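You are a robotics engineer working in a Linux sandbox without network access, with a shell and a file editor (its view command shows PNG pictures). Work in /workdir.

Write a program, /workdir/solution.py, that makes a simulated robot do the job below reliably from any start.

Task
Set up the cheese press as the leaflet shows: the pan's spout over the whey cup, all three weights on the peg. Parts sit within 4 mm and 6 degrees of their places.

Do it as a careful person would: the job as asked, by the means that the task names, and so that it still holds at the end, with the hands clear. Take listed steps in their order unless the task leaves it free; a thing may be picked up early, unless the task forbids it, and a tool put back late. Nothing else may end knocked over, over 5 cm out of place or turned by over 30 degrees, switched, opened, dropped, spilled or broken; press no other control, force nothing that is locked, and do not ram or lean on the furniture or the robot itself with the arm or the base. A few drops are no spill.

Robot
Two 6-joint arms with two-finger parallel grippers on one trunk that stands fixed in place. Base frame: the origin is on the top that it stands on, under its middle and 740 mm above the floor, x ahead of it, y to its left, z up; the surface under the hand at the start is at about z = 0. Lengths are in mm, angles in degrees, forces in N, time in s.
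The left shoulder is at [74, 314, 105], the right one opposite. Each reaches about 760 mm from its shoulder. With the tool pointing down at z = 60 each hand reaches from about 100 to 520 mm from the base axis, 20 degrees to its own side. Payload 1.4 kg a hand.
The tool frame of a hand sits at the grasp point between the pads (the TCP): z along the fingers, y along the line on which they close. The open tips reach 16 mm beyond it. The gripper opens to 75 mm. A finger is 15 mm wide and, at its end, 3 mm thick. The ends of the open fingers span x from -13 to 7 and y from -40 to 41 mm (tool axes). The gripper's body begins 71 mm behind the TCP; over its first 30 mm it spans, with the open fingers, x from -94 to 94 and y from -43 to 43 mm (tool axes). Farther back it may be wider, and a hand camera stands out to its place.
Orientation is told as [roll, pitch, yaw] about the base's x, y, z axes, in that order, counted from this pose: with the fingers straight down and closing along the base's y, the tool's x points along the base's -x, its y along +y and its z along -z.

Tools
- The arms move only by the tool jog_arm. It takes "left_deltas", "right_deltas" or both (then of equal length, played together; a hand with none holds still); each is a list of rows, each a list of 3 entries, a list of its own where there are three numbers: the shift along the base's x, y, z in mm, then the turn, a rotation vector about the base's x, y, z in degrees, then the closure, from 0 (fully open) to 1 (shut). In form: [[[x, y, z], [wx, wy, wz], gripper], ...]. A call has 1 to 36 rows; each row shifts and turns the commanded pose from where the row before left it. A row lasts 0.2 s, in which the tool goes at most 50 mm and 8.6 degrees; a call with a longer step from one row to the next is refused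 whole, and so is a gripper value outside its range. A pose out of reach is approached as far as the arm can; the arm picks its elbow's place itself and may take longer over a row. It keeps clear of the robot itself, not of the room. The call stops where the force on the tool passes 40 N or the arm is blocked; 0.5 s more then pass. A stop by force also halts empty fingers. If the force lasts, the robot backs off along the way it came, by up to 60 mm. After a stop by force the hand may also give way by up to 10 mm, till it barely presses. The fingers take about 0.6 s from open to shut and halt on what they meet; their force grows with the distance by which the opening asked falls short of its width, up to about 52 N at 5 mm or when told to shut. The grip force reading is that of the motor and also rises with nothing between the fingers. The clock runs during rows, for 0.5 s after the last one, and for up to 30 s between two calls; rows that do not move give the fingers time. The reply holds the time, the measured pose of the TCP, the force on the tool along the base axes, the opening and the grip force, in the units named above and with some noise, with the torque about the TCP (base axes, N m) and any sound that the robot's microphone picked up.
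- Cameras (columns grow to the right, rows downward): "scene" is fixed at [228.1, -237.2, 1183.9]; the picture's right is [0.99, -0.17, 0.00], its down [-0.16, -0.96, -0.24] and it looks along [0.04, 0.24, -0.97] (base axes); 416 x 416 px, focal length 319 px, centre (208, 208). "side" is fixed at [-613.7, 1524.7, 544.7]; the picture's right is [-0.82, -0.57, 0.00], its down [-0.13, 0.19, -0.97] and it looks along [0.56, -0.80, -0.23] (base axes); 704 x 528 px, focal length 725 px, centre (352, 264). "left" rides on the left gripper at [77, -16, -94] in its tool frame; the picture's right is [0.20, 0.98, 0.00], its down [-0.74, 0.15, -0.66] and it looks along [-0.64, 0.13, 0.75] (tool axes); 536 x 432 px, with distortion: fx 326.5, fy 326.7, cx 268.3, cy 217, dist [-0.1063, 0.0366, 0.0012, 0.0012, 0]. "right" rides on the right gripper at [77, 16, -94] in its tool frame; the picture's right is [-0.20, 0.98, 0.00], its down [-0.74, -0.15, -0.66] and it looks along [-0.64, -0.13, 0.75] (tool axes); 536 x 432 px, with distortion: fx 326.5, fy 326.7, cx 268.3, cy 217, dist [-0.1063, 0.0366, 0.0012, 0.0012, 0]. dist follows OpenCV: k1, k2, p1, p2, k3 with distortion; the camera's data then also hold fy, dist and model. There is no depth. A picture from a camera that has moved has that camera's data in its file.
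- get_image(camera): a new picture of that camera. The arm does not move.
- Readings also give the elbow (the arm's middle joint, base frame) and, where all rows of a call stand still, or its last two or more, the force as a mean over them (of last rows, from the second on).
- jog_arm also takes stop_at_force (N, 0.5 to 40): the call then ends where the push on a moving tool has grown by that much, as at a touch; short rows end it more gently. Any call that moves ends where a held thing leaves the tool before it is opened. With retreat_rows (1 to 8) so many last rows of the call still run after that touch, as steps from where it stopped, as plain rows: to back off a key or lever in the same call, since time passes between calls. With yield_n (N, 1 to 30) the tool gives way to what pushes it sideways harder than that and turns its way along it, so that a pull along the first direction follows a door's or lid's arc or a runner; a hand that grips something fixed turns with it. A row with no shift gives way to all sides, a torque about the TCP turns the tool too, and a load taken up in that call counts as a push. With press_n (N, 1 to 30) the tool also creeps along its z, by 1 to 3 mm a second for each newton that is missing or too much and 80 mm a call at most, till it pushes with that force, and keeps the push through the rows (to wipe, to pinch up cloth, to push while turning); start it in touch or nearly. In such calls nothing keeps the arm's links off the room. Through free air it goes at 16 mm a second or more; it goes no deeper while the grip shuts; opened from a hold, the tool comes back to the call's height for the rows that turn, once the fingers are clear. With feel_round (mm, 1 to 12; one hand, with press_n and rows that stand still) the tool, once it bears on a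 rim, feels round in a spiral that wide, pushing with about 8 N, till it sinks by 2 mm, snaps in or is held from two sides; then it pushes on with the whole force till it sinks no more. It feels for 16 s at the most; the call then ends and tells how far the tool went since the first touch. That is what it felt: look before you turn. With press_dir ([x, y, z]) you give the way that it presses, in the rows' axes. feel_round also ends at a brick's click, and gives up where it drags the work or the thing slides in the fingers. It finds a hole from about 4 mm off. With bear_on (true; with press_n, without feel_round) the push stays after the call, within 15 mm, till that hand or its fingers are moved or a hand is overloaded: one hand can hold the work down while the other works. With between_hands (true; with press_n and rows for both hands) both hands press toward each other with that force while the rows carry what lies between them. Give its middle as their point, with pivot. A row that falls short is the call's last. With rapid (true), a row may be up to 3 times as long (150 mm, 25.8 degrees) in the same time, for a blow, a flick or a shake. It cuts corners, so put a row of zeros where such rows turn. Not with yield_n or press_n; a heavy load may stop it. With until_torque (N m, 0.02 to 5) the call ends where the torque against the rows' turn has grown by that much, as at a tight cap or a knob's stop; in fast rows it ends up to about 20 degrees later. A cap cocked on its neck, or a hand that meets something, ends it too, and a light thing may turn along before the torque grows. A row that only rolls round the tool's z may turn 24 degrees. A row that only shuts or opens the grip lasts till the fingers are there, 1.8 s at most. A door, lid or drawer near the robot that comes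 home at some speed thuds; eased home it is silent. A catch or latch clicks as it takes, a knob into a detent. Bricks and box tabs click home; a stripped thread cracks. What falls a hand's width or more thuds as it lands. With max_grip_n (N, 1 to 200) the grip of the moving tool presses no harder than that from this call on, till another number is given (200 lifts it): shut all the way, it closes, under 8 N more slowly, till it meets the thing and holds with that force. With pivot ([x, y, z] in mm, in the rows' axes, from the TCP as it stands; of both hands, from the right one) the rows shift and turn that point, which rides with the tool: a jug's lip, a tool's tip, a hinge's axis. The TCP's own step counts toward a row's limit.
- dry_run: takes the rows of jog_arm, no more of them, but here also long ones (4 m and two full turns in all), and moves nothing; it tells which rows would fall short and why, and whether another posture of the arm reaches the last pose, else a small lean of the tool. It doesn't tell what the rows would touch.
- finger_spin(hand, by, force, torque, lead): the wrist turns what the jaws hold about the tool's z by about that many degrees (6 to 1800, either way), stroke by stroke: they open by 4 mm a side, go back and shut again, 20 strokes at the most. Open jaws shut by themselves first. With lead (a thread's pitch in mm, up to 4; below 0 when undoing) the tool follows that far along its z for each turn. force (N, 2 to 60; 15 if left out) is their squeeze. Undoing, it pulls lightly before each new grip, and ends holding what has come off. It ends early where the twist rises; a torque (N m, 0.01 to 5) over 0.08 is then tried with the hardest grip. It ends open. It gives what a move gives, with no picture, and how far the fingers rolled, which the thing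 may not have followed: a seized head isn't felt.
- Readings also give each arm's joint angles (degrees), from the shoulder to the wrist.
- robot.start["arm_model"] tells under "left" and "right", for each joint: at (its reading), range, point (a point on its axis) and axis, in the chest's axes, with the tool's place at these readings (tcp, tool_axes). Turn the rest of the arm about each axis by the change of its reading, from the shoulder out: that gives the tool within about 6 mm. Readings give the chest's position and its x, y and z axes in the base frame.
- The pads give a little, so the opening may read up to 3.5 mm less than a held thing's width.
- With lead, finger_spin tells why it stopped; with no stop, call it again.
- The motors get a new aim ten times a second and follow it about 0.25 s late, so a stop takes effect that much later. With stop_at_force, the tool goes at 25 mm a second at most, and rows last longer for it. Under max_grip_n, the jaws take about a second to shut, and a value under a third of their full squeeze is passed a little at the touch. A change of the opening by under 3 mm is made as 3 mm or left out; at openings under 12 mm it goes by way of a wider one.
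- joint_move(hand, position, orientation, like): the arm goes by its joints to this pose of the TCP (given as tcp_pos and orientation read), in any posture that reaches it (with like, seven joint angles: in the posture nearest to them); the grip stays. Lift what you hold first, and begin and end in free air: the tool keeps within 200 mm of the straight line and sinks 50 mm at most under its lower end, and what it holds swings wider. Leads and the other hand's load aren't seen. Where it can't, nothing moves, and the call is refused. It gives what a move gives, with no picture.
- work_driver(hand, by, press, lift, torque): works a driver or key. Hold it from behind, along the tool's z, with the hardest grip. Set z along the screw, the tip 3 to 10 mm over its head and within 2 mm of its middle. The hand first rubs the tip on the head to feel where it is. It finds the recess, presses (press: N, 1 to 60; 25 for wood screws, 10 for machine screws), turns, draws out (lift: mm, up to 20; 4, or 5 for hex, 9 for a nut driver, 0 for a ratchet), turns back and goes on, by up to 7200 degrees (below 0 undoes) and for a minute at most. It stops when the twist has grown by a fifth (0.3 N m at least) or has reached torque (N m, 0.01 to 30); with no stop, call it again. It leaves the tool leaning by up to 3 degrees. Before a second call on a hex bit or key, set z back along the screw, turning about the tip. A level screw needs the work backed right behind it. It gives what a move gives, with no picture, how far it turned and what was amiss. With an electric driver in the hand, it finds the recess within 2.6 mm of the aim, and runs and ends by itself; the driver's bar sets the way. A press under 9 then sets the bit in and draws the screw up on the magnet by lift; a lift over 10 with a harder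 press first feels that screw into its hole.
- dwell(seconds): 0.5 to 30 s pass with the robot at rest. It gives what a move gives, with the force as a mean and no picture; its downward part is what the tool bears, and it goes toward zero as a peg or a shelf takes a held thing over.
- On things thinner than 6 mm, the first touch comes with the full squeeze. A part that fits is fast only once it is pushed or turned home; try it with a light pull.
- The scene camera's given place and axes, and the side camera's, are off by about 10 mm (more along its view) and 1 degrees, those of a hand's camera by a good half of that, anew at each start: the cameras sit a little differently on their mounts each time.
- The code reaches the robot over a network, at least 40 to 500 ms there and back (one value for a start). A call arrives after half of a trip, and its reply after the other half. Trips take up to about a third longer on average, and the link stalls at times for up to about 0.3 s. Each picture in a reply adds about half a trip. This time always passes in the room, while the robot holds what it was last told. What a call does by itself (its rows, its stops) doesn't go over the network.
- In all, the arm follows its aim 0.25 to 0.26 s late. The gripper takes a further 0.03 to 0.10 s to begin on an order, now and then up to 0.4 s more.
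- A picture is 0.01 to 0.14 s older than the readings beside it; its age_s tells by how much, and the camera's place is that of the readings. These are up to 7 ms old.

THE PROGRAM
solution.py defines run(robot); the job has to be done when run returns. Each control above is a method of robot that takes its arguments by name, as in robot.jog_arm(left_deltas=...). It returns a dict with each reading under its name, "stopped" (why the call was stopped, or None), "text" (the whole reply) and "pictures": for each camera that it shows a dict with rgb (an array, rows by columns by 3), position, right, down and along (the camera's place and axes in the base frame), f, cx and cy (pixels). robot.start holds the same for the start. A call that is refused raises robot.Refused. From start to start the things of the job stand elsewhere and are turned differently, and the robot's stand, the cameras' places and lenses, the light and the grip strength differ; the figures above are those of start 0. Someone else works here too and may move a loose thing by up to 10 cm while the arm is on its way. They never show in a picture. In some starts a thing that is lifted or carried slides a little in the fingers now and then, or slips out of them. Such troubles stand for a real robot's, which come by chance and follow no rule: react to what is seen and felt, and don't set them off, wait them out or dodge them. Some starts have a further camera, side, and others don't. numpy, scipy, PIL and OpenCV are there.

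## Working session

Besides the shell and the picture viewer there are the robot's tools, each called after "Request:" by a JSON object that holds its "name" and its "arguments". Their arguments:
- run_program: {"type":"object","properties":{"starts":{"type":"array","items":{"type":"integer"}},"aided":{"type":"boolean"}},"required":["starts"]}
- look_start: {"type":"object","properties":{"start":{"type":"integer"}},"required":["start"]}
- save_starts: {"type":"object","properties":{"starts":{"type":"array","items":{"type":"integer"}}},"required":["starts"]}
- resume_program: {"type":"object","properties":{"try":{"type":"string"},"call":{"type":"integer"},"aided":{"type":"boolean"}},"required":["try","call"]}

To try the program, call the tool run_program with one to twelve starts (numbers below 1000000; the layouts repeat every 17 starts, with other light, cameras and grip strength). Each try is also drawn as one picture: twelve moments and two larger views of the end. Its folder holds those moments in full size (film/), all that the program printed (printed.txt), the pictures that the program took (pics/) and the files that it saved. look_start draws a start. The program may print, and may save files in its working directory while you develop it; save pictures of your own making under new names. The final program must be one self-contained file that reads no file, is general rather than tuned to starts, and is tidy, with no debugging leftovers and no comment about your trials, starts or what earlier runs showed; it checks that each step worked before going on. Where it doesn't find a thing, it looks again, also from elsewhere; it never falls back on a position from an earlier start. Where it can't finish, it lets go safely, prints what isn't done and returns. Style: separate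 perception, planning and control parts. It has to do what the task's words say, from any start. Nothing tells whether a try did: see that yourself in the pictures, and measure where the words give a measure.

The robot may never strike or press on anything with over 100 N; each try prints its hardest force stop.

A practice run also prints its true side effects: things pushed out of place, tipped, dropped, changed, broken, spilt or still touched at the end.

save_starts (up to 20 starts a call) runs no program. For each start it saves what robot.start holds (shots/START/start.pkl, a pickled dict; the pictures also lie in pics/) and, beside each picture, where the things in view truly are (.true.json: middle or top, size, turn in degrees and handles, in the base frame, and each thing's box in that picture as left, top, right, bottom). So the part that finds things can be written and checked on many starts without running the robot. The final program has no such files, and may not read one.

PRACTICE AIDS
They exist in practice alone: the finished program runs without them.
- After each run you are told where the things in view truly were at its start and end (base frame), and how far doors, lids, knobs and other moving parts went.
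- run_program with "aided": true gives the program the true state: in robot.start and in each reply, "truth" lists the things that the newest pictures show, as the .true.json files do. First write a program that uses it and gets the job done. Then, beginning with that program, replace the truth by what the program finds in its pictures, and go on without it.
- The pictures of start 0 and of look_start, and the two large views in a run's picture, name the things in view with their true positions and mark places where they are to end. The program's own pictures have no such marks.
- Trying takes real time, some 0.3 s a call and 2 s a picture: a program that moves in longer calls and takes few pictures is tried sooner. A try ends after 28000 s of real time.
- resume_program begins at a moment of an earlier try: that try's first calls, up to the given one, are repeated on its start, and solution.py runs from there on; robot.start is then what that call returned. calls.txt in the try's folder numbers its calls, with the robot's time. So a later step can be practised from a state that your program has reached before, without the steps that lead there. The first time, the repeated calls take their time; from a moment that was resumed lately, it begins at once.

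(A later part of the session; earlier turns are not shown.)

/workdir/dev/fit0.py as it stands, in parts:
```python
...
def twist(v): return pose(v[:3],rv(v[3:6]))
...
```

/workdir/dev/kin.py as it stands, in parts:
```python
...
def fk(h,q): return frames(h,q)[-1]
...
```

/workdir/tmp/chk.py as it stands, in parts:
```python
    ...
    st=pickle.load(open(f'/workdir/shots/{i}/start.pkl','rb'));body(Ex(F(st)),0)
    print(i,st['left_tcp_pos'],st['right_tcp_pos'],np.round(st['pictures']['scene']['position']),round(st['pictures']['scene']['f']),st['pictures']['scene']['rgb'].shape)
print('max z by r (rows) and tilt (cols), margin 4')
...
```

View /workdir/tmp/a.png

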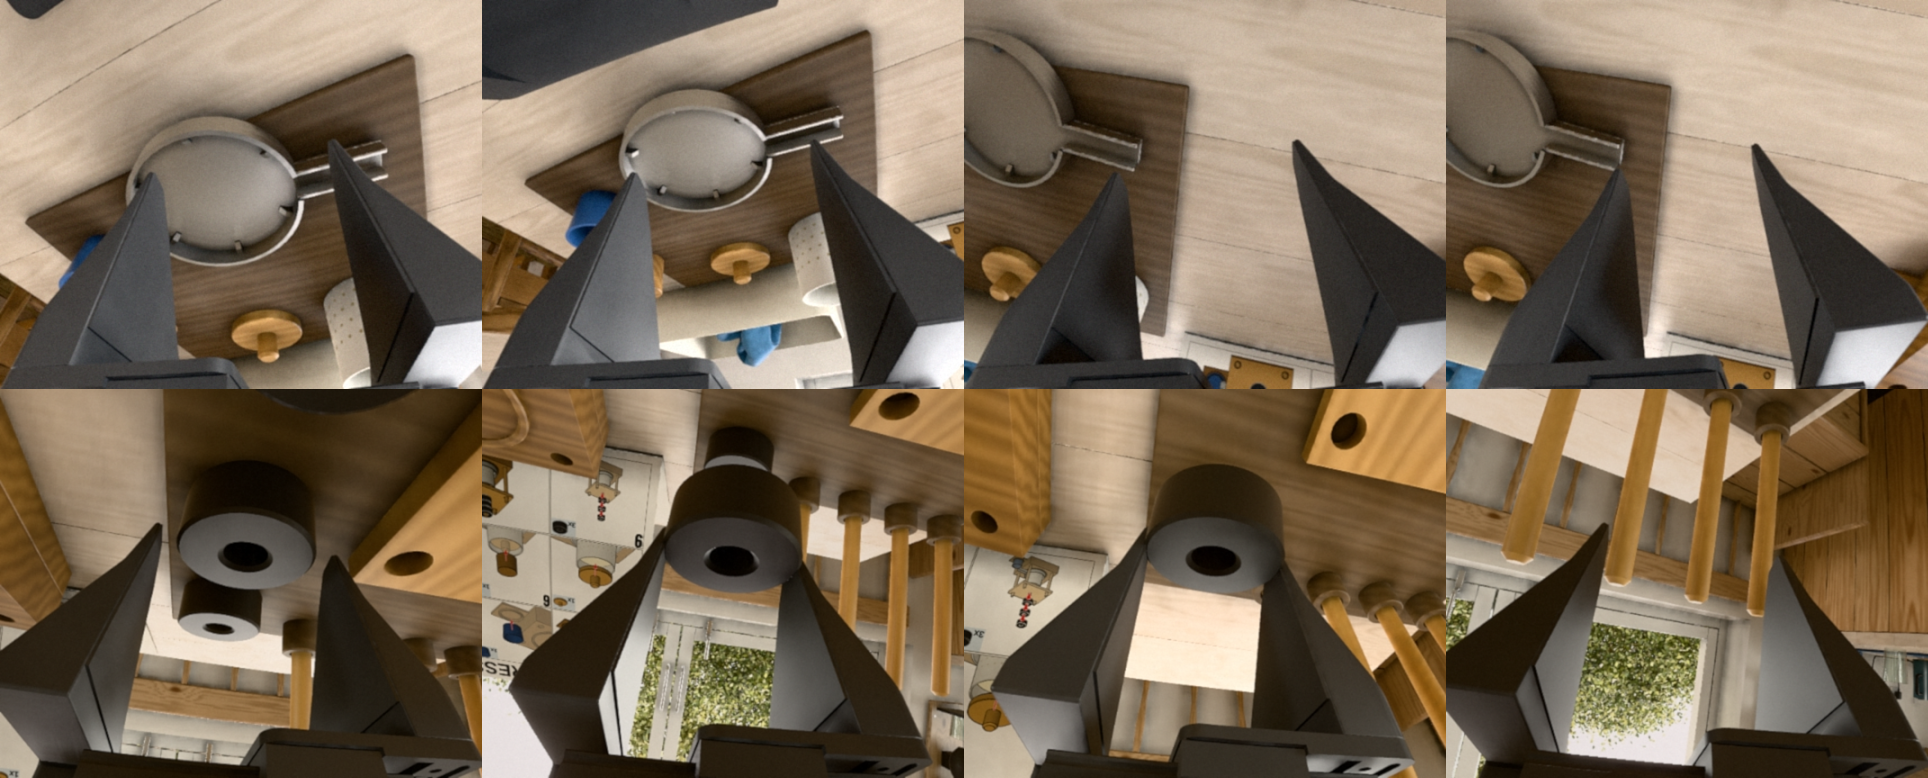

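```bash
mkdir -p /workdir/src; cd /workdir/src; cat > 1_geometry.py <<'E'
"""Sets up the cheese press: cup, pan, mould, follower, block, four posts, plate, three weights.

Perception fits outline models of the parts to the pictures and fuses the fits in one Kalman
filter, which also learns how far the arms and cameras lie from their readings. Planning picks
grasps, viewpoints and collision-free routes. Control moves the soft arms on to a pose. The job
takes the leaflet's steps in order and checks each one. Units are mm and degrees.
"""
import heapq
from collections import namedtuple

import cv2
import numpy as np
from scipy.spatial import ConvexHull
from scipy.spatial.transform import Rotation

# ======================================================================================
# Geometry
# ======================================================================================

DEG = np.pi / 180
norm = np.linalg.norm


def spin(vector):
    """Rotation matrices of rotation vectors."""
    vector = np.array(vector, float)
    matrices = Rotation.from_rotvec(vector.reshape(-1, 3), degrees=True).as_matrix()
    return matrices.reshape(vector.shape[:-1] + (3, 3))


def frame(place=(0, 0, 0), axes=np.eye(3)):
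    place, axes = np.asarray(place, float), np.asarray(axes, float)
    out = np.zeros(np.broadcast_shapes(place.shape[:-1], axes.shape[:-2]) + (4, 4))
    out[..., :3, :3], out[..., :3, 3], out[..., 3, 3] = axes, place, 1
    return out


def shift(x=0, y=0, z=0):
    return frame(np.stack(np.broadcast_arrays(x, y, z), -1))


def turn(axis, angle):
    """Frames turned about the axis 'x', 'y' or 'z'."""
    angle = np.asarray(angle, float) * DEG
    i, j = {'x': (1, 2), 'y': (2, 0), 'z': (0, 1)}[axis]
    out = np.tile(np.eye(4), angle.shape + (1, 1))
    out[..., i, i] = out[..., j, j] = np.cos(angle)
    out[..., j, i], out[..., i, j] = np.sin(angle), -np.sin(angle)
    return out


def inverse(pose):
    axes = np.swapaxes(pose[..., :3, :3], -1, -2)
    return frame(-(axes @ pose[..., :3, 3:])[..., 0], axes)


def carry(pose, points):
    """Points (n x 3) of a frame, told in the frame's parent."""
    return points @ np.swapaxes(pose[..., :3, :3], -1, -2) + pose[..., None, :3, 3]


def from_twist(twist):
    """The frame of a twist: three shifts, then a rotation vector."""
    return frame(twist[..., :3], spin(twist[..., 3:]))


def to_twist(pose):
    return np.r_[pose[:3, 3], Rotation.from_matrix(pose[:3, :3]).as_rotvec(degrees=True)]


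def adjoint(pose):
    """Maps a small twist of a frame to the same motion told in the frame's parent."""
    axes, out = pose[:3, :3], np.zeros((6, 6))
    out[:3, :3] = out[3:, 3:] = axes
    out[:3, 3:] = np.cross(pose[:3, 3], axes.T).T * DEG
    return out


def tilt(pose):
    return np.arccos(np.clip(pose[..., 2, 2], -1, 1)) / DEG


def bearing(vector):
    return np.arctan2(vector[..., 1], vector[..., 0]) / DEG


def mesh(*ranges):
    """All combinations of the ranges, one to a row."""
    return np.stack(np.meshgrid(*ranges, indexing='ij'), -1).reshape(-1, len(ranges)).astype(float)


def ring(radius, z, count, x=0, y=0):
    angle = (np.arange(count) + .5) * 2 * np.pi / count
    return np.c_[x + radius * np.cos(angle), y + radius * np.sin(angle), np.full(count, z)]


def between(low, high, start, step):
    """The part (enter, leave) of each ray start + t * step that lies between two bounds."""
    step = np.where(np.abs(step) < 1e-9, 1e-9, step)
    a, b = (low - start) / step, (high - start) / step
    return np.minimum(a, b), np.maximum(a, b)


class Hull:
    """A convex solid."""

    def __init__(self, corners):
        self.corners = np.array(corners, float)
        planes = np.unique(ConvexHull(self.corners).equations.round(5), axis=0)
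        self.normals, self.offsets = planes[:, :3], planes[:, 3]

    def distance(self, points):
        return (points @ self.normals.T + self.offsets).max(-1)

    def blocks(self, eye, points, grow):
        height = self.normals @ eye + self.offsets - grow
        rate = (points - eye) @ self.normals.T
        crossing = -height / np.where(np.abs(rate) < 1e-9, 1e-9, rate)
        enter = np.where(rate <= -1e-9, crossing, 0).max(1)
        leave = np.where(rate > -1e-9, crossing, 1).min(1)
        return np.maximum(enter, 0) < np.minimum(leave, 1)


class Box(Hull):
    def __init__(self, xs, ys, zs):
        super().__init__(mesh(xs, ys, zs))
        self.middle, self.half = self.corners.mean(0), np.ptp(self.corners, axis=0) / 2

    def distance(self, points):
        beyond = np.abs(points - self.middle) - self.half
        return norm(np.maximum(beyond, 0), axis=-1) + np.minimum(beyond.max(-1), 0)


class Tube:
    """An upright cylinder, hollow if it has a bore."""

    def __init__(self, radius, low, high, bore=0, x=0, y=0):
        self.radius, self.low, self.high, self.bore = radius, low, high, bore
        self.axis = np.array([x, y], float)
        self.corners = np.r_[ring(radius, low, 8, x, y), ring(radius, high, 8, x, y)]

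    def distance(self, points):
        r = np.hypot(points[..., 0] - self.axis[0], points[..., 1] - self.axis[1])
        across = np.maximum(r - self.radius, self.bore - r) if self.bore else r - self.radius
        along = np.maximum(self.low - points[..., 2], points[..., 2] - self.high)
        outside = np.hypot(np.maximum(across, 0), np.maximum(along, 0))
        return outside + np.minimum(np.maximum(across, along), 0)

    def blocks(self, eye, points, grow):
        step, start = points - eye, eye[:2] - self.axis
        enter, leave = between(self.low - grow, self.high + grow, eye[2], step[:, 2])
        square = (step[:, :2] ** 2).sum(1) + 1e-9
        nearest = -(step[:, :2] @ start) / square
        miss = start @ start - nearest ** 2 * square

        def chord(radius):
            return np.sqrt(np.maximum(radius ** 2 - miss, 0) / square)

        outer = chord(self.radius + grow)
        enter = np.maximum(np.maximum(enter, 0), nearest - outer)
        leave = np.minimum(np.minimum(leave, 1), nearest + outer)
        inner = chord(self.bore - grow) if self.bore else 0
        return (enter < leave) & ((enter < nearest - inner) | (leave > nearest + inner))


E
cat > 3_robot.py <<'E'
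# ======================================================================================
# The robot's build
# ======================================================================================

JOINT_AXES = 'zyyyxz'
JOINT_ORIGINS = ((0, 0, 0), (20, 0, 0), (0, 0, 264), (-60, 0, 245), (0, 0, 74), (0, 0, 0))
JOINT_ZERO = np.array([0, 0, 0, 0, 90, 0])
JOINT_LOW = np.array([-148, -88, 2, -88, 2, -118])
JOINT_HIGH = np.array([173, 118, 175, 88, 178, 118])
TCP = np.array([44.1, 0, 166.3])
LINK_MASSES = ((1, (0, 0, 132), 1.47), (2, (-50, 0, 120), .98), (3, (0, 0, 55), .47),
               (4, (0, 0, 35), .4), (5, (5, 0, 90), .6))
FINGERS_DOWN = turn('y', 180)
OPENING = 75
FINGER_FRONT = 7.3
FINGER_SECTIONS = ((13.5, -3.8, 2.7), (.7, -15.3, 4.9), (-13.9, -29, 7.4), (-32, -50, 14.9),
                   (-51, -88, 22.7), (-68, -88, 22.7))


class Kinematics:
    """One arm as drawn. Side is 1 for the left and -1 for the right."""

    def __init__(self, side):
        self.side = side
        self.shoulder = np.array([60., 300 * side, 105])
        self.signs = np.array([-side, 1, 1, 1, -side, -side])

    def links(self, joints):
        """The frames of the six links and of the tool."""
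        angles, pose, out = self.signs * (joints - JOINT_ZERO), frame(self.shoulder), []
        for i, (axis, origin) in enumerate(zip(JOINT_AXES, JOINT_ORIGINS)):
            pose = pose @ frame(origin) @ turn(axis, angles[..., i])
            out.append(pose)
        return out + [pose @ frame(TCP)]

    def tool(self, joints):
        return self.links(joints)[-1]

    def solve(self, tool):
        """Joint angles for tool poses, elbow up; NaN where the arm is too short."""
        wrist = tool[..., :3, 3] - tool[..., :3, :3] @ TCP - self.shoulder
        swing = bearing(wrist)
        axes = turn('z', -swing) @ tool
        pitch = np.arctan2(axes[..., 0, 2], axes[..., 2, 2])
        pitch = np.where(pitch < -1, pitch + 2 * np.pi, pitch)
        out = np.hypot(wrist[..., 0], wrist[..., 1]) - 20 - 74 * np.sin(pitch)
        up = wrist[..., 2] - 74 * np.cos(pitch)
        upper, fore = 264, np.hypot(60, 245)
        cosine = (out ** 2 + up ** 2 - upper ** 2 - fore ** 2) / (2 * upper * fore)
        bend = np.arccos(np.where(np.abs(cosine) > .995, np.nan, cosine))
        lift = np.arctan2(out, up) - np.arctan2(fore * np.sin(bend), upper + fore * np.cos(bend))
        elbow = bend + np.arctan2(60, 245)
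        angles = [swing * DEG, lift, elbow, pitch - lift - elbow,
                  -np.arcsin(np.clip(axes[..., 1, 2], -1, 1)), np.arctan2(axes[..., 1, 0], axes[..., 1, 1])]
        return np.stack(angles, -1) / DEG * self.signs + JOINT_ZERO

    def screws(self, joints):
        """The twist of the tool, told at the base's origin, for one degree of each joint."""
        links = self.links(joints)
        columns = [adjoint(link)[:, 3 + 'xyz'.index(axis)] for link, axis in zip(links, JOINT_AXES)]
        return np.array(columns).T * self.signs

    def torques(self, joints, masses):
        """Torque of gravity (N m) on the joints from masses (link, place, kg)."""
        links, screws, out = self.links(joints), self.screws(joints), np.zeros(6)
        for link, place, mass in masses:
            x, y, _ = carry(links[link], np.array([place], float))[0]
            rise = screws[2] / DEG + screws[3] * y - screws[4] * x
            out[:link + 1] -= rise[:link + 1] * mass * 9.81e-3
        return out


def rod(start, end, radius):
    """Balls (x, y, z, radius) that fill a rod."""
    count = int(norm(np.subtract(end, start)) / radius) + 2
    return np.c_[np.linspace(start, end, count), np.full(count, radius)]


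def finger_point(side, width, x, thickness, z):
    return x, side * (width / 2 + thickness), z


def finger_outline(width):
    """The edges of both fingers that the hand's own camera sees against the room."""
    chains = (((FINGER_FRONT, 0, 13), (FINGER_FRONT, 2.7, 13), (FINGER_FRONT, 7.4, -13.9),
               (FINGER_FRONT, 22.7, -51), (FINGER_FRONT, 22.7, -58)),
              ((-3.8, 0, 13), (-15.3, 0, .7), (-34, 1.3, -19.5)))
    return Shape([], lines=[(finger_point(side, width, *a), finger_point(side, width, *b))
                            for side in (-1, 1) for chain in chains for a, b in zip(chain, chain[1:])])


def gripper_solids(width):
    """The gripper in the tool frame, as far as it hides things."""
    solids = [Box((-12, 10), (-64, 64), (-72, -58)), Box((-90, -68), (-64, 64), (-72, -58)),
              Box((-90, 10), (-43, 43), (-101, -71)), Tube(32, -200, -101, x=-44)]
    for side in (-1, 1):
        for sections in (FINGER_SECTIONS[:3], FINGER_SECTIONS[2:]):
            solids.append(Hull([finger_point(side, width, x, t, z) for z, back, thickness in sections
                                for x in (back, FINGER_FRONT) for t in (0, thickness)]))
    return solids


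def finger_balls(width):
    """Balls that fill both fingers, in the tool frame."""
    levels, backs, thicknesses = np.array(FINGER_SECTIONS[::-1]).T
    balls = []
    for z in (13, 8, 2, -5, -13, -22, -33, -45, -58):
        radius, back = np.interp(z, levels, thicknesses) / 2, np.interp(z, levels, backs)
        count = int((FINGER_FRONT - back) / max(6, 2 * radius)) + 2
        for x in np.linspace(back + radius / 2, FINGER_FRONT - radius / 2, count):
            balls += [(*finger_point(side, width, x, radius, z), radius) for side in (-1, 1)]
    return np.array(balls)


def palm_balls(camera):
    """Balls that fill the gripper's body, its camera and the camera's stalk, in the tool frame."""
    housing = camera[:3, 3] - 10 * camera[:3, 2]
    body = np.c_[mesh((-76, -52, -28, -4), (-29, 0, 29), (-88,)), np.full(12, 18)]
    return np.r_[rod((-1, -56, -68), (-1, 56, -68), 11), rod((-79, -56, -68), (-79, 56, -68), 11), body,
                 rod((-44, 0, -115), (-44, 0, -185), 36), [(*housing, 21)], rod(housing, (-10, 0, -125), 13)]


LINK_BALLS = ((1, rod((0, 0, 50), (0, 0, 264), 45)), (2, rod((-50, 0, 50), (-60, 0, 245), 42)),
              (3, rod((0, 0, 10), (0, 0, 74), 42)))
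LINK_SOLIDS = ((1, Tube(45, -45, 305)), (2, Tube(45, -20, 285, x=-55)), (3, Tube(42, -35, 110)))


E
cat > 2_parts.py <<'E'
# ======================================================================================
# The parts of the press, each in its own frame: origin in the middle of its foot, z up
# ======================================================================================

Rim = namedtuple('Rim', 'radius z x y', defaults=(0, 0))
Wall = namedtuple('Wall', 'radius low high x y', defaults=(0, 0))


def loop(xs, ys, z):
    """The four sides of a level rectangle."""
    corners = [(xs[i], ys[j], z) for i, j in ((0, 0), (1, 0), (1, 1), (0, 1), (0, 0))]
    return list(zip(corners, corners[1:]))


def box_lines(xs, ys, zs):
    uprights = [((x, y, zs[0]), (x, y, zs[1])) for x in xs for y in ys]
    return loop(xs, ys, zs[0]) + loop(xs, ys, zs[1]) + uprights


class Shape:
    """Solids that hide and collide, and the edges that show in a picture."""

    def __init__(self, solids, rims=(), walls=(), lines=()):
        self.solids, self.rims, self.walls, self.lines = solids, rims, walls, list(lines)
        corners = np.concatenate([s.corners for s in solids] or [np.reshape(self.lines, (-1, 3))])
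        self.middle = (corners.min(0) + corners.max(0)) / 2
        self.reach = norm(corners - self.middle, axis=1).max()
        self.height = corners[:, 2].max()

    def distance(self, points):
        return np.min([solid.distance(points) for solid in self.solids], axis=0)

    def outline(self, eye, step):
        """Points about a step apart on the edges as seen from the eye, and the edges' directions."""
        points, directions, lines = [], [], list(self.lines)
        for radius, z, x, y in self.rims:
            spokes = ring(1, 0, max(8, int(2 * np.pi * radius / step)))
            points.append(spokes * radius + (x, y, z))
            directions.append(np.cross((0, 0, 1), spokes))
        for radius, low, high, x, y in self.walls:
            toward = eye[:2] - (x, y)
            for sign in (-1, 1):
                angle = bearing(toward) * DEG + sign * np.arccos(radius / max(norm(toward), radius))
                foot = x + radius * np.cos(angle), y + radius * np.sin(angle)
                lines.append(((*foot, low), (*foot, high)))
        for start, end in np.array(lines, float):
            along, length = end - start, norm(end - start)
            seen = norm(np.cross(along, start - eye)) / norm(start - eye)
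            count = int(seen / step + .7)
            points.append(start + along * (np.arange(count)[:, None] + .5) / max(count, 1))
            directions.append(np.tile(along / length, (count, 1)))
        return np.concatenate(points), np.concatenate(directions)


E
cat > ../dev/shapes.py <<'E'
"""parametric shapes for fitting"""
import sys;sys.path.insert(0,'/workdir/dev')
from lib import *
HOLES=mesh((-72,72),(-62,62))
def base(tw=35,th=6,cx=130,ci=29,co=33,ch=10,ri=60,ro=64,rh=54,hr=8.3):
    return Shape([Box((-95,95),(-85,85),(0,50)),Box((95,168),(-tw,tw),(0,th)),Tube(ro,50,rh,ri),Tube(co,th,ch,ci,x=cx)],
      rims=[Rim(hr,50,*h) for h in HOLES]+[Rim(ri,rh),Rim(ro,rh),Rim(ri,50),Rim(ro,50),Rim(ci,ch,cx),Rim(co,ch,cx),Rim(ci,th,cx),Rim(co,th,cx)],
      lines=box_lines((-95,95),(-85,85),(0,50))+box_lines((95,168),(-tw,tw),(0,th)))
def cup(ri=25.5,r=27.5,rb=27.5):
    return Shape([Tube(r,0,40,ri)],rims=[Rim(r,40),Rim(ri,40),Rim(rb,0)],walls=[Wall(r,0,40)])
def pan(ri=56,fl=2,sw=11,si=9,s0=2,s1=14,sx=111.5):
    return Shape([Tube(58.5,0,20,ri),Tube(58,0,fl),Box((57,sx),(si,sw),(s0,s1)),Box((57,sx),(-sw,-si),(s0,s1))],rims=[Rim(58.5,20),Rim(ri,20),Rim(58.5,0),Rim(ri,fl)],walls=[Wall(58.5,0,20)],
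      lines=[((59,s*y,z),(sx,s*y,z)) for s in(-1,1) for y,z in((sw,s1),(si,s1),(sw,s0))]+[((sx,s*sw,s0),(sx,s*sw,s1)) for s in(-1,1)]+[((sx,-sw,s0),(sx,sw,s0))])
def mould(ri=41,cz=50):
    return Shape([Tube(44,0,80,ri),Tube(ri,0,cz)],rims=[Rim(44,80),Rim(ri,80),Rim(44,0),Rim(ri,cz)],walls=[Wall(44,0,80)])
def follower(t=12,kr=11,kh=37):
    return Shape([Tube(39,0,t),Tube(kr,t,kh)],rims=[Rim(39,0),Rim(39,t),Rim(kr,t),Rim(kr,kh)],walls=[Wall(39,0,t),Wall(kr,t,kh)])
def block(h=45): return Shape([Tube(26,0,h)],rims=[Rim(26,0),Rim(26,h)],walls=[Wall(26,0,h)])
def weight(ri=11,h=26): return Shape([Tube(27,0,h,9)],rims=[Rim(27,0),Rim(27,h),Rim(ri,h)],walls=[Wall(27,0,h)])
def plate(t=15,hr=10,pr=8,ph=102,pt=5,hx=72,hy=62):
    return Shape([Box((-95,95),(-80,80),(0,t)),Tube(pr,t,ph)],rims=[Rim(hr,t,*h) for h in mesh((-hx,hx),(-hy,hy))]+[Rim(pr,t),Rim(pr,ph),Rim(pt,105)],walls=[Wall(pr,t,ph)],lines=box_lines((-95,95),(-80,80),(0,t)))
def post(): return Shape([Tube(8,0,185)],rims=[Rim(8,182.5),Rim(5.5,185)],walls=[Wall(8,25,182.5)])
def rack(sr=15,sh=25,sp=55):
    ys=(np.arange(4)-1.5)*sp
    return Shape([Tube(8,0,185,y=y) for y in ys]+[Tube(sr,0,sh,y=y) for y in ys],rims=[Rim(r,z,0,y) for y in ys for r,z in((8,182.5),(sr,sh),(sr,0),(8,sh))],walls=[w for y in ys for w in(Wall(8,sh,182.5,0,y),Wall(sr,0,sh,0,y))])
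E
cat > 4_picture.py <<'E'
# ======================================================================================
# Perception: fitting an outline to one picture
# ======================================================================================

WAYS = 8
EDGE_CONTRAST = 5.
SLACKS = (1, 2, 4, 8)
Fit = namedtuple('Fit', 'pose information quality points')


class Picture:
    """One picture, with its lens and maps of its edges."""

    def __init__(self, data):
        self.image = cv2.GaussianBlur(np.asarray(data['rgb'], np.float32), (0, 0), .7)
        self.size = np.array(self.image.shape[1::-1])
        self.focal = np.array([data['f'], data.get('fy', data['f'])], float)
        self.centre = np.array([data['cx'], data['cy']], float) - CENTRE_SHIFT
        self.lens = np.array(data.get('dist', np.zeros(5)), float)
        axes = np.array([data['right'], data['down'], data['along']]).T
        self.told_pose = frame(data['position'], Rotation.from_matrix(axes).as_matrix())
        self.free = np.ones(self.image.shape[:2], np.float32)
        self.maps = {}

    def project(self, points):
        depth = np.maximum(points[..., 2], 1)
        x, y = points[..., 0] / depth, points[..., 1] / depth
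        square = np.minimum(x * x + y * y, 2)
        k1, k2, p1, p2, k3 = self.lens
        radial = 1 + square * (k1 + square * (k2 + square * k3))
        return np.stack([x * radial + 2 * p1 * x * y + p2 * (square + 2 * x * x),
                         y * radial + 2 * p2 * x * y + p1 * (square + 2 * y * y)], -1) * self.focal + self.centre

    def normals(self, points, directions):
        """The pixels of edge points and the unit normals of their edges."""
        pixels = self.project(points)
        along = self.project(points + .1 * directions) - pixels
        return pixels, along[..., ::-1] * (1, -1) / (norm(along, axis=-1, keepdims=True) + 1e-12)

    def holds(self, pixels, border=3):
        return ((pixels > border) & (pixels < self.size - 1 - border)).all(-1)

    def mask(self, solids, eye):
        """Blanks what the solids hide; eye is the camera's pose in their frame."""
        pixels = mesh(range(2, self.size[1], 4), range(2, self.size[0], 4))[:, ::-1]
        matrix = np.array([[self.focal[0], 0, self.centre[0]], [0, self.focal[1], self.centre[1]], [0, 0, 1]])
        rays = cv2.undistortPoints(pixels[:, None].copy(), matrix, self.lens)[:, 0]
        far = carry(eye, np.c_[rays, np.ones(len(rays))] * 400)
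        hidden = np.any([solid.blocks(eye[:3, 3], far, 1.5) for solid in solids], axis=0)
        coarse = 1 - hidden.reshape(len(range(2, self.size[1], 4)), -1).astype(np.float32)
        self.free, self.maps = cv2.resize(coarse, tuple(self.size)), {}

    def edge_maps(self, slack):
        """For each way of a normal, how much edge lies within the slack, less what is usual there."""
        if not self.maps:
            dx, dy = (cv2.Scharr(self.image, cv2.CV_32F, *order) / 32 for order in ((1, 0), (0, 1)))
            a, b, c = (dx * dx).mean(2), (dx * dy).mean(2), (dy * dy).mean(2)
            power = (a + c) / 2 + np.hypot((a - c) / 2, b)
            way = np.arctan2(2 * b, a - c) / 2
            x, y = np.meshgrid(*(np.arange(n, dtype=np.float32) for n in self.size))
            beside = [cv2.remap(power, x + s * np.cos(way), y + s * np.sin(way), cv2.INTER_LINEAR) for s in (-1, 1)]
            strength = (power >= np.maximum(*beside)) * power / (power + EDGE_CONTRAST ** 2) * self.free
            self.maps[0] = [strength * np.cos(way - np.float32(i * np.pi / WAYS)) ** 16 for i in range(WAYS)]
        if slack not in self.maps:
            disc = cv2.getStructuringElement(cv2.MORPH_ELLIPSE, (max(3, slack + 1),) * 2)
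            near = [cv2.GaussianBlur(cv2.dilate(m, disc), (0, 0), .3 + .45 * slack) for m in self.maps[0]]
            self.maps[slack] = np.array([m - cv2.blur(m, (12 + 5 * slack | 1,) * 2) for m in near])
        return self.maps[slack]

    def edge_score(self, pixels, normals, slack):
        """How well each set of edge points lies on edges of the picture."""
        way = np.rint(np.arctan2(normals[..., 1], normals[..., 0]) * WAYS / np.pi).astype(int) % WAYS
        x, y = np.moveaxis(np.clip(np.rint(pixels), 0, self.size - 1).astype(int), -1, 0)
        return (self.edge_maps(slack)[way, y, x] * self.holds(pixels, 0)).mean(-1)

    def nearest_edges(self, pixels, normals, reach):
        """The distance to the edge along each normal, and how clear that edge is (0 to 1)."""
        steps = np.arange(-reach - 1, reach + 1.1, .5)
        profile = 0
        for aside in (-1, 0, 1):
            at = (pixels + aside * normals[:, ::-1] * (1, -1))[:, None] + steps[:, None] * normals[:, None]
            profile = profile + cv2.remap(self.image, at.astype(np.float32), None, cv2.INTER_CUBIC,
                                          borderMode=cv2.BORDER_REPLICATE) / 3
        slope = np.sqrt(((profile[:, 2:] - profile[:, :-2]) ** 2).mean(2))
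        before, here, after, steps = slope[:, :-2], slope[:, 1:-1], slope[:, 2:], steps[2:-2]
        merit = ((here >= before) & (here > after)) * np.sqrt(here) * np.exp(-(steps / reach) ** 2)
        best = np.arange(len(pixels)), merit.argmax(1)
        before, here, after = before[best], here[best], after[best]
        offset = steps[best[1]] + .25 * (before - after) / np.minimum(before - 2 * here + after, -1e-6)
        clear = (merit[best] > 0) * here ** 2 / (here ** 2 + (.7 * EDGE_CONTRAST) ** 2)
        return np.where(clear > 0, offset, 0), clear


CENTRE_SHIFT = 0


def hidden(eye, points, blockers):
    """Which points the blockers (pose, solids, growth) hide from the eye."""
    out = np.zeros(len(points), bool)
    ends = points + (eye - points) / norm(eye - points, axis=1, keepdims=True)
    for pose, solids, grow in blockers:
        back = inverse(pose)
        local_eye, local = carry(back, eye[None])[0], carry(back, ends)
        for solid in solids:
            out |= solid.blocks(local_eye, local, grow)
    return out


class Tracker:
    """Fits one shape to one picture. All poses, also the blockers', are told from the camera."""

    def __init__(self, picture, shape, blockers=()):
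        self.picture, self.shape, self.blockers = picture, shape, list(blockers)

    def visible(self, pose, spacing=4):
        """The visible edge points and their directions, in the shape's frame."""
        distance = max(norm(carry(pose, self.shape.middle[None])), 100)
        points, directions = self.shape.outline(inverse(pose)[:3, 3], spacing * distance / self.picture.focal[0])
        seen = carry(pose, points)
        keep = self.picture.holds(self.picture.project(seen)) & (seen[:, 2] > 20)
        keep[keep] = ~hidden(np.zeros(3), seen[keep], [(pose, self.shape.solids, -.3)] + self.blockers)
        return points[keep], directions[keep]

    def linearise(self, pose, points, directions):
        """Pixels, normals, and how far each point moves along its normal for a twist of the shape."""
        pixels, normals = self.picture.normals(carry(pose, points), directions @ pose[:3, :3].T)
        moved = self.picture.project(carry(pose @ from_twist(.01 * np.eye(6)), points))
        return pixels, normals, ((moved - pixels) * normals).sum(-1).T / .01

    def search(self, pose, doubt, random):
        """The pose within the doubt (a covariance) at which most edges match, coarse to fine."""
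        points, directions = self.visible(pose)
        if len(points) < 10:
            return pose
        some = np.unique(np.linspace(0, len(points) - 1, 160).astype(int))
        points, directions = points[some], directions[some]
        _, normals, rates = self.linearise(pose, points, directions)
        root = np.linalg.cholesky(doubt + 1e-8 * np.eye(6))
        _, spread, turned = np.linalg.svd(rates @ root / np.sqrt(len(points)), full_matrices=False)
        if spread[0] < .6:
            return pose
        basis = root @ turned.T
        start = next((s for s in SLACKS if np.prod(np.maximum(2 * spread / s, 1)) < 250), SLACKS[-1])
        best, width = np.zeros((1, 6)), np.where(spread > start / 3, 1.4, 0)
        for slack in [start] + [s for s in SLACKS[::-1] if s <= start] + [1]:
            count = 1500 if len(best) == 1 else 500
            tries = np.r_[best, best[np.arange(count) % len(best)] + width * random.normal(size=(count, 6))]
            pixels = self.picture.project(carry(pose @ from_twist(tries @ basis.T), points))
            score = self.picture.edge_score(pixels, normals, slack) - .003 * (tries ** 2).sum(1)
            best = tries[np.argsort(-score)[:4 + 3 * slack]]
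            width = np.minimum(.45 * slack / (spread + 1e-9), .6)
        return pose @ from_twist(basis @ best[0])

    def refine(self, pose, expected, doubt):
        """Robust least squares on the nearest edges, held to the expected pose by its doubt."""
        prior = np.linalg.inv(doubt + 1e-8 * np.eye(6))
        for round_, reach in enumerate((3, 2.5, 2, 1.5, 1.5)):
            if round_ in (0, 2):
                points, directions = self.visible(pose)
                if len(points) < 10:
                    return Fit(expected, np.zeros((6, 6)), 0, len(points))
            pixels, normals, rates = self.linearise(pose, points, directions)
            offset, clear = self.picture.nearest_edges(pixels, normals, reach)
            weight = clear / (1 + (offset / (.45 * reach)) ** 2) ** 2
            information = rates.T @ (rates * weight[:, None]) / .7 ** 2
            pull = rates.T @ (weight * offset) / .7 ** 2 - prior @ to_twist(inverse(expected) @ pose)
            pose = pose @ from_twist(np.linalg.solve(information + prior, pull))
        return Fit(pose, information, np.mean(clear / (1 + (offset / .9) ** 4)), len(points))

    def fit(self, expected, doubt, random):
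        return self.refine(self.search(expected, doubt, random), expected, doubt)


E
cat > ../dev/lib.py <<'E'
"""loads the src sections into this module"""
import glob as _g, os as _o
_o.environ.setdefault('OPENBLAS_NUM_THREADS','1')
for _f in sorted(_g.glob('/workdir/src/[0-9]*.py')): exec(compile(open(_f).read(),_f,'exec'))
np.set_printoptions(precision=2,suppress=True,linewidth=170)
cv2.setNumThreads(1)
def draw(p,items,scale=2,gamma=1,crop=False):
    """items: (tracker,pose[,colour])"""
    im=cv2.resize((255*(np.clip(p.raw if hasattr(p,'raw') else p.image,0,255)[...,::-1]/255.)**gamma).astype(np.uint8),None,fx=scale,fy=scale,interpolation=cv2.INTER_CUBIC)
    U=[]
    for it in items:
        t,T=it[:2];P,D=t.visible(T)
        if len(P)==0: continue
        u,n,_=t.linearise(T,P,D);o,c=p.nearest_edges(u,n,1.5);w=c/(1+(o/.9)**4);U.append(u)
        for a,b in zip(u,w):
            c=((a+.5)*scale-.5)*16
            cv2.circle(im,(int(c[0]),int(c[1])),int(8*max(scale,1.5)*.8),it[2] if len(it)>2 else (0,255,0) if b>.35 else (0,0,255),-1,cv2.LINE_AA,4)
    if crop and U:
        U=np.concatenate(U)*scale;a=np.maximum(U.min(0)-15,0).astype(int);b=(U.max(0)+15).astype(int);im=im[a[1]:b[1],a[0]:b[0]]
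    return im
def sheet(ims,cols,out,size=None):
    if size: ims=[cv2.resize(i,None,fx=(k:=min(size[0]/i.shape[1],size[1]/i.shape[0])),fy=k,interpolation=cv2.INTER_AREA) for i in ims]
    H=max(i.shape[0] for i in ims);W=max(i.shape[1] for i in ims);M=np.zeros((H*((len(ims)+cols-1)//cols),W*cols,3),np.uint8)
    for k,i in enumerate(ims):M[k//cols*H:k//cols*H+i.shape[0],k%cols*W:k%cols*W+i.shape[1]]=i
    cv2.imwrite(out,M)
def label(im,t,y=16):
    im=np.ascontiguousarray(im);cv2.putText(im,t,(4,y),0,.55,(0,0,0),3);cv2.putText(im,t,(4,y),0,.55,(0,255,255),1);return im
E
cd ..; python3 - <<'E'
import sys;sys.path.insert(0,'dev')
from lib import *
import kin,pickle
for h,s in(('left',1),('right',-1)):
    K=Kinematics(s);q=np.array([20,10,80,50,70,30.])
    print(abs(K.tool(q)-kin.fk(h,q)).max(),K.solve(K.tool(q)),K.torques(q,LINK_MASSES),len(finger_balls(75)),len(palm_balls(np.eye(4))))
    J=K.screws(q);print(J[:,4],to_twist(K.tool(q+[0,0,0,0,.01,0])@inverse(K.tool(q)))*100)
L=pickle.load(open('runs/009_start46/log.pkl','rb'));p=[l for l in L if l['kind']=='pic']
print({k:v for k,v in p[0]['pic'].items() if k!='rgb'});print({k:v for k,v in p[2]['pic'].items() if k!='rgb'});print(p[0]['truth'][0] if isinstance(p[0]['truth'],list) else p[0]['truth'])
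E
```

```text
0.0 [20. 10. 80. 50. 70. 30.] [ 0.    7.13  5.7   1.01  0.19 -0.02] 94 50
[ 3.67  0.18 -4.04  0.72 -0.26  0.64] [ 3.67  0.18 -4.04  0.72 -0.26  0.64]
0.0 [20. 10. 80. 50. 70. 30.] [ 0.    7.13  5.7   1.01  0.19 -0.02] 94 50
[ 3.67 -0.18 -4.04 -0.72 -0.26 -0.64] [ 3.67 -0.18 -4.04 -0.72 -0.26 -0.64]
{'position': array([  70.1,  -89.7, 1590.9]), 'right': array([ 0.17, -0.98,  0.  ]), 'down': array([-0.97, -0.17, -0.16]), 'along': array([ 0.16,  0.03, -0.99]), 'f': 440.3, 'cx': 208.0, 'cy': 208.0, 'age_s': 0.026}
{'position': array([172.8, 390.1, 255.5]), 'right': array([-0.83,  0.55, -0.03]), 'down': array([0.34, 0.56, 0.76]), 'along': array([ 0.44,  0.62, -0.65]), 'f': 326.5, 'cx': 268.3, 'cy': 217.0, 'fy': 326.7, 'dist': array([-0.11,  0.04,  0.  ,  0.  ,  0.  ]), 'model': 'radial', 'age_s': 0.042}
{'name': 'cheese press base', 'centre': [349.0, 71.0, 27.0], 'size': [263.0, 170.0, 54.0], 'yaw': -111.0, 'tilt': 0, 'foot_top_z': [0.0, 54.0]}
```

```bash
cd /workdir/src; python3 - <<'E'
s=open('4_picture.py').read().replace(" - CENTRE_SHIFT","").replace("CENTRE_SHIFT = 0\n\n\n","")
open('4_picture.py','w').write(s)
E
cat > 5_belief.py <<'E'
# ======================================================================================
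# Perception: one filter for the errors of arms and cameras and for the poses of the parts
# ======================================================================================

JOINT_OFFSET = 2.5
JOINT_DRIFT = np.array([.12, .12, .12, .2, .2, .2])
JOINT_GIVE = np.array([0, .15, .15, .5, .4, .4])


def variance(*sigmas):
    return np.diag(np.square(np.hstack(sigmas).astype(float)))


class Belief:
    """The joint covariance of all members; each member keeps its own estimate."""

    def __init__(self):
        self.doubt, self.members = np.zeros((0, 0)), []

    def enrol(self, member, doubt):
        member.span = slice(len(self.doubt), len(self.doubt) + len(doubt))
        self.doubt = np.pad(self.doubt, (0, len(doubt)))
        self.doubt[member.span, member.span] = doubt
        self.members.append(member)

    def fade(self, span, kept, fresh):
        """Keeps a share of what is known of some states and adds fresh doubt."""
        self.doubt[span] *= kept
        self.doubt[:, span] *= kept
        self.doubt[span, span] += fresh

    def relative(self, thing, viewer):
        """The pose of a thing from a viewer, and the rates of its own twist by the states."""
        pose, count = thing.pose(), len(self.doubt)
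        return inverse(viewer.pose()) @ pose, adjoint(inverse(pose)) @ (thing.rates(count) - viewer.rates(count))

    def expect(self, thing, viewer, noise):
        pose, rates = self.relative(thing, viewer)
        return pose, rates @ self.doubt @ rates.T + noise

    def absorb(self, thing, viewer, fit, noise):
        """Iterated update from a fit that was made under the doubt that expect() gave."""
        done = np.zeros(len(self.doubt))
        for _ in range(3):
            pose, rates = self.relative(thing, viewer)
            shared = self.doubt @ rates.T
            total = rates @ shared + noise
            step = shared @ np.linalg.solve(total, to_twist(inverse(pose) @ fit.pose) + rates @ done) - done
            for member in self.members:
                member.nudge(step[member.span])
            done += step
        self.doubt -= shared @ fit.information @ np.linalg.solve(np.eye(6) + total @ fit.information, shared.T)
        self.doubt = (self.doubt + self.doubt.T) / 2


class Body:
    """Something with a pose on a parent: a camera, a part, a piece of furniture."""

    def __init__(self, belief, parent, local, doubt):
        self.belief, self.parent, self.local = belief, parent, local
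        belief.enrol(self, doubt)

    def pose(self):
        return self.parent.pose() @ self.local if self.parent else self.local

    def rates(self, count):
        out = self.parent.rates(count) if self.parent else np.zeros((6, count))
        out[:, self.span] += adjoint(self.pose())
        return out

    def nudge(self, twist):
        self.local = self.local @ from_twist(twist)

    def put(self, parent, pose, doubt):
        """Starts afresh from this pose in the base frame, riding on the parent."""
        self.parent, self.local = parent, inverse(parent.pose()) @ pose if parent else pose
        self.belief.fade(self.span, 0, doubt)

    def loosen(self, doubt):
        self.belief.fade(self.span, 1, doubt)


class Limb:
    """Where an arm truly is: its readings plus offsets, a wandering rest, and give under load."""

    def __init__(self, belief, side, tool, camera):
        self.belief, self.kinematics = belief, Kinematics(side)
        self.readings, self.width, self.load = self.kinematics.solve(tool), OPENING, ()
        self.errors = np.array([np.zeros(6), np.zeros(6), JOINT_GIVE])
        belief.enrol(self, variance([JOINT_OFFSET] * 6, JOINT_DRIFT, .7 * JOINT_GIVE))
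        self.told_mount = inverse(tool) @ camera
        self.camera = Body(belief, self, self.told_mount, variance([5.5] * 3, [.55] * 3))
        self.cached = None

    def torques(self, joints):
        return self.kinematics.torques(joints, LINK_MASSES + self.load)

    def error(self, joints):
        return self.errors[0] + self.errors[1] + self.errors[2] * self.torques(joints)

    def joints(self):
        return self.readings + self.error(self.readings)

    def pose(self):
        if self.cached is None:
            self.cached = self.kinematics.tool(self.joints())
        return self.cached

    def rates(self, count):
        screws, out = self.kinematics.screws(self.joints()), np.zeros((6, count))
        out[:, self.span] = np.c_[screws, screws, screws * self.torques(self.readings)]
        return out

    def nudge(self, step):
        self.errors, self.cached = self.errors + step.reshape(3, 6), None

    def read(self, tool):
        """Takes a new reading of the tool's pose."""
        readings = self.kinematics.solve(tool)
        kept = np.exp(-norm(readings - self.readings) / 60)
        self.belief.fade(slice(self.span.start + 6, self.span.start + 12), kept, (1 - kept ** 2) * variance(JOINT_DRIFT))
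        self.errors[1] *= kept
        self.readings, self.cached = readings, None

    def blockers(self):
        links = self.kinematics.links(self.joints())
        return [(links[-1], gripper_solids(self.width), 1.5)] + [(links[i], [s], 0) for i, s in LINK_SOLIDS]


E
cat > ../dev/collect.py <<'E'
"""fits parts in survey pictures from true poses -> tmp/fits.pkl"""
import sys,glob,pickle,time;sys.path.insert(0,'/workdir/dev')
from lib import *
import shapes as S, kin
NAMES={'cheese press base':'base','guide post':'post','whey cup':'cup','drip pan':'pan','filled cheese mould':'mould','round follower':'follower','pusher block':'block','pressing plate':'plate','iron weight':'weight'}
def true_pose(t):
    k=NAMES[t['name']];off={'base':36.5,'pan':26.5}.get(k,0)
    return k,frame(t['centre'])@turn('z',t['yaw'])@shift(-off,0,-t['size'][2]/2)
if __name__=='__main__':
  out=[];rng=np.random.default_rng(0)
  for f in sorted(glob.glob('/workdir/runs/009_*/log.pkl'))+glob.glob('/workdir/runs/00[567]_*/log.pkl'):
    L=[l for l in pickle.load(open(f,'rb')) if l['kind']=='pic'];s=int(f.split('start')[1].split('/')[0])
    tr=L[0]['truth'] if '009' in f else __import__('json').load(open(f'/workdir/shots/{s}/pics/000_scene.true.json'))['things']
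    B=Belief();st=pickle.load(open('/workdir/shots/0/start.pkl','rb'))
    limbs={h:Limb(B,sd,kin.rT(st,h),Picture(st['pictures'][h]).told_pose) for h,sd in(('left',1),('right',-1))}
    parts=[]
    for t in tr:
        if t['name'] not in NAMES: continue
        k,T=true_pose(t);tl=max(t['tilt']*.8,.05)
        b=Body(B,None,T,variance(.4+tl*.3,.4+tl*.3,.3+tl*.3,tl,tl,.4));b.kind=k;b.shape=getattr(S,k)();b.tilt=t['tilt'];parts.append(b)
    parts.sort(key=lambda b:-b.shape.reach*(b.kind!='post'));t0=time.time();line=[]
    for l in L:
        h=l['cam']
        if h not in limbs: continue
        p=Picture(l['pic']);A=limbs[h];A.read(p.told_pose@inverse(A.told_mount));A.width=l['r'][h+'_grip_width']
        if A.width>74 and not hasattr(A,'fing'):
            A.fing=Body(B,A,np.eye(4),variance([.01]*6));N=variance([.2]*3,[.1]*3)
            e,d=B.expect(A.fing,A.camera,N);fit=Tracker(p,finger_outline(75)).fit(e,d,rng);B.absorb(A.fing,A.camera,fit,N)
            line.append(f'\n  {h} fingers q{fit.quality:.2f} {to_twist(inverse(A.told_mount)@A.camera.local)}')
        p.mask(gripper_solids(A.width),A.camera.local);line.append('|')
        for b in parts:
            N=variance([.3]*3,[.2]*3);e,d=B.expect(b,A.camera,N);C=inverse(A.camera.pose())
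            if norm(e[:3,3])>480: continue
            bl=[(C@T,so,g) for T,so,g in A.blockers()[:1]]+[(C@o.pose(),o.shape.solids,0) for o in parts if o is not b]
            t=Tracker(p,b.shape,bl)
            if len(t.visible(e)[0])<45: continue
            fit=t.fit(e,d,rng);line.append(f'{b.kind[:3]}{fit.quality*100:.0f}')
            if fit.quality>.42:
                B.absorb(b,A.camera,fit,N)
                out.append(dict(kind=b.kind,pic=l['pic'],pose=fit.pose,bl=bl,q=fit.quality,n=fit.points,src=f,tilt=b.tilt))
    if len(sys.argv)>1: print(f.split('/')[-2],f'{time.time()-t0:.1f}s',' '.join(line),'\n  off',limbs['left'].errors[0],limbs['right'].errors[0])
  pickle.dump(out,open('/workdir/tmp/fits.pkl','wb'))
E
cd ..; python3 dev/collect.py v 2>&1 | head -30 | cut -c1-330
```

```text
009_start34 7.9s 
  left fingers q0.93 [ 6.16 -2.91  9.39 -0.06  0.74 -0.03] | | pla90 | bas43 pla53 wei12 wei21 pos77 | bas25 pan63 wei28 wei67 | bas56 pla78 wei67 pos85 | bas34 pan59 
  right fingers q0.90 [4.   1.12 7.42 0.27 0.46 0.59] | | fol73 blo85 cup43 | pan58 mou73 fol69 blo85 | bas66 pan65 mou78 | mou72 fol71 | bas64 
  off [-1.41 -3.03  1.24 -3.18 -1.15 -2.43] [-0.04  1.05 -1.55  0.57  0.41  2.68]
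009_start36 7.7s 
  left fingers q0.90 [-1.55 -3.15 -8.16 -0.21 -0.09 -0.46] | | pla90 | bas64 pla84 wei70 wei81 wei81 | bas55 wei79 wei73 | bas73 pla93 wei53 wei79 pos95 | bas47 
  right fingers q0.93 [ 3.1  -2.33 -5.7   0.46  0.54 -0.05] | | pan18 fol71 blo84 cup49 | pan45 mou72 fol42 cup35 | bas50 pan41 mou31 | mou70 fol70 | bas57 
  off [-0.57  1.59 -1.28  0.53 -1.62  0.92] [-0.22 -2.71  0.05 -1.32  0.09  0.82]
009_start37 6.6s 
  left fingers q0.86 [  1.95   0.31 -16.24  -0.32   0.55  -0.17] | | pla83 wei61 wei79 wei78 | bas59 pla71 wei58 wei78 | bas55 | bas63 pla70 wei62 wei81 pos91 pos90 | bas65 pan48 
  right fingers q0.91 [ 8.02 -2.48 -6.26  0.64  0.22 -0.49] | | blo81 | mou79 fol73 blo71 | pan62 mou80 fol59 | mou78 fol73 blo78 | mou88 
  off [ 0.04  0.21 -0.35 -0.1  -0.88 -1.46] [-0.17 -1.13 -0.67 -0.46  0.11  2.09]
009_start39 8.1s 
  left fingers q0.82 [ 1.21 -4.46  4.82  0.38  0.35  0.28] | | pla82 wei58 | bas45 pla78 wei57 wei67 | bas42 | bas52 pla74 wei45 wei53 pos84 | bas49 mou69 
  right fingers q0.85 [ 7.24  5.85 -5.59  0.15  0.27 -0.31] | | fol69 blo72 cup45 | pan52 mou81 fol57 cup39 | pan67 mou80 fol60 | mou68 fol70 blo62 cup40 | bas59 mou75 
  off [-0.39 -0.23 -0.71 -0.4  -0.99 -1.12] [ 0.29  0.89 -1.93  1.64  1.59  1.25]
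009_start41 8.5s 
  left fingers q0.89 [ 0.22 -0.05 -5.43  0.43  0.48 -0.34] | | pla89 wei67 | bas75 pla89 wei74 wei79 wei81 | bas64 wei79 wei76 | wei58 wei57 wei72 pos91 pos92 | bas68 pan56 
  right fingers q0.91 [ 2.05 -0.54 -5.02 -0.13  0.08 -0.31] | | fol71 blo79 cup47 | pan57 mou82 fol69 blo64 | bas66 pan66 mou76 | mou77 fol68 | bas60 
  off [-0.34 -0.57 -0.44 -0.42 -2.21 -3.25] [ 0.49  0.35 -0.49 -0.24  1.16 -1.09]
009_start42 8.2s 
  left fingers q0.88 [ 1.69 -2.12 -0.23  0.52  0.   -0.06] | | pla86 wei68 wei81 wei80 | bas45 pla71 wei53 wei77 | bas58 | bas52 pla71 wei53 wei74 pos94 pos94 | bas64 pan41 mou72 
  right fingers q0.92 [  3.59  -1.71 -12.27   0.59   0.08  -0.62] | | blo83 cup57 | pan67 mou61 fol30 blo32 cup45 | pan56 mou48 fol27 | mou28 fol57 blo51 | bas60 mou62 
  off [ 0.14 -1.19  0.44 -1.76  0.53 -1.42] [ 3.34 -0.08 -2.42  2.06  2.47 -0.07]
009_start43 6.1s 
  left fingers q0.86 [ 0.19  0.92 -0.87 -0.41 -0.07 -0.1 ] | | pla83 wei57 wei68 wei78 | bas55 pla74 wei55 wei71 wei82 | bas58 | bas62 wei51 wei72 pos92 | bas49 pan51 mou78 
  right fingers q0.91 [ 1.05  6.25 -2.43 -0.29  0.51 -0.28] | | blo76 cup46 | mou84 fol76 blo76 cup46 | pan61 mou76 fol69 | mou73 fol88 blo76 | bas67 mou85 
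  off [-0.68  0.2  -0.72 -0.25 -0.62  1.72] [-0.82  1.08 -1.98  1.26 -1.31  2.54]
009_start44 7.9s 
  left fingers q0.84 [-2.61 -4.38  5.83 -0.13 -0.14  0.34] | | pla87 | bas60 pla86 wei72 wei79 pos93 | bas62 wei77 wei76 | bas66 pla91 wei58 wei72 pos96 | bas58 pan61 
```

```bash
cd /workdir; cat > dev/shapefit.py <<'E'
import sys,pickle,inspect;sys.path.insert(0,'/workdir/dev')
from lib import *
import shapes as S
def fitshape(kind,init={},fixed=(),reaches=(4,3,2.5,2,1.5,1.5),top=30,src='/workdir/tmp/fits.pkl',fn=None,show=8):
    F=[f for f in pickle.load(open(src,'rb')) if f['kind']==kind];F.sort(key=lambda f:-f['n']*f['q']);F=F[:top]
    fn=fn or getattr(S,kind);par={k:v.default for k,v in inspect.signature(fn).parameters.items()};par.update(init);keys=[k for k in par if k not in fixed]
    for f in F: f['p']=Picture(f['pic']);f['p'].raw=f['pic']['rgb'];f['p0']=f['pose']
    D=variance([1.5]*3,[.7]*3)
    for reach in reaches:
        H=np.eye(len(keys))/9;b=np.zeros(len(keys));sh=fn(**par);alt=[fn(**{**par,k:par[k]+1e-3}) for k in keys];qs=[]
        for f in F:
            p=f['p'];t=Tracker(p,sh,f['bl']);fit=t.refine(f['pose'],f['p0'],D);T=f['pose']=fit.pose;qs.append(fit.quality);f['t']=t
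            eye=inverse(T)[:3,3];step=3*norm(T[:3,3])/326;P,Dr=sh.outline(eye,step);seen=carry(T,P)
            k=p.holds(p.project(seen))&~hidden(np.zeros(3),seen,[(T,sh.solids,-.3)]+f['bl'])
            u,n,J=t.linearise(T,P[k],Dr[k]);A=[a.outline(eye,step)[0] for a in alt]
            if any(len(a)!=len(P) for a in A): continue
            K=np.array([((p.project(carry(T,a[k]))-u)*n).sum(1)/1e-3 for a in A]).T.reshape(k.sum(),-1)
            o,c=p.nearest_edges(u,n,reach);w=c/(1+(o/(.5*reach))**2)**2
            Hp=J.T@(J*w[:,None])+np.linalg.inv(D);X=J.T@(K*w[:,None]);G=np.linalg.solve(Hp,X)
            H+=K.T@(K*w[:,None])-X.T@G;b+=K.T@(w*o)-G.T@(J.T@(w*o))
        d=np.linalg.solve(H,b)*1.3
        for k,x in zip(keys,d): par[k]+=x
    print(kind,len(F),'q %.2f'%np.mean(qs),{k:round(float(v),2) for k,v in par.items()})
    return [draw(f['p'],[(f['t'],f['pose'])],3,.8,True) for f in F[::max(1,len(F)//show)][:show]]
if __name__=='__main__':
    ims=[]
    for k in sys.argv[1:]: ims+=fitshape(k,show=3,reaches=(4,3,3,2.5,2,2,1.5,1.5,1.5))
    sheet(ims,6,'/workdir/tmp/a.png',(330,300))
E
python3 dev/shapefit.py base cup pan mould follower block weight plate
```

```text
base 30 q 0.69 {'tw': 36.34, 'th': 7.53, 'cx': 129.44, 'ci': 27.76, 'co': 32.4, 'ch': 11.63, 'ri': 59.78, 'ro': 65.29, 'rh': 52.52, 'hr': 8.21}
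cup 11 q 0.76 {'ri': 25.06, 'r': 28.26, 'rb': 26.64}
pan 30 q 0.66 {'ri': 55.23, 'fl': 1.96, 'sw': 11.14, 'si': 8.2, 's0': 5.17, 's1': 16.99, 'sx': 111.34}
mould 30 q 0.76 {'ri': 40.74, 'cz': 49.88}
follower 30 q 0.87 {'t': 9.37, 'kr': 10.98, 'kh': 32.52}
block 19 q 0.80 {'h': 43.78}
weight 30 q 0.78 {'ri': 10.92, 'h': 26.08}
plate 30 q 0.89 {'t': 13.53, 'hr': 10.26, 'pr': 7.76, 'ph': 101.96, 'pt': 5.08, 'hx': 72.04, 'hy': 62.06}
```

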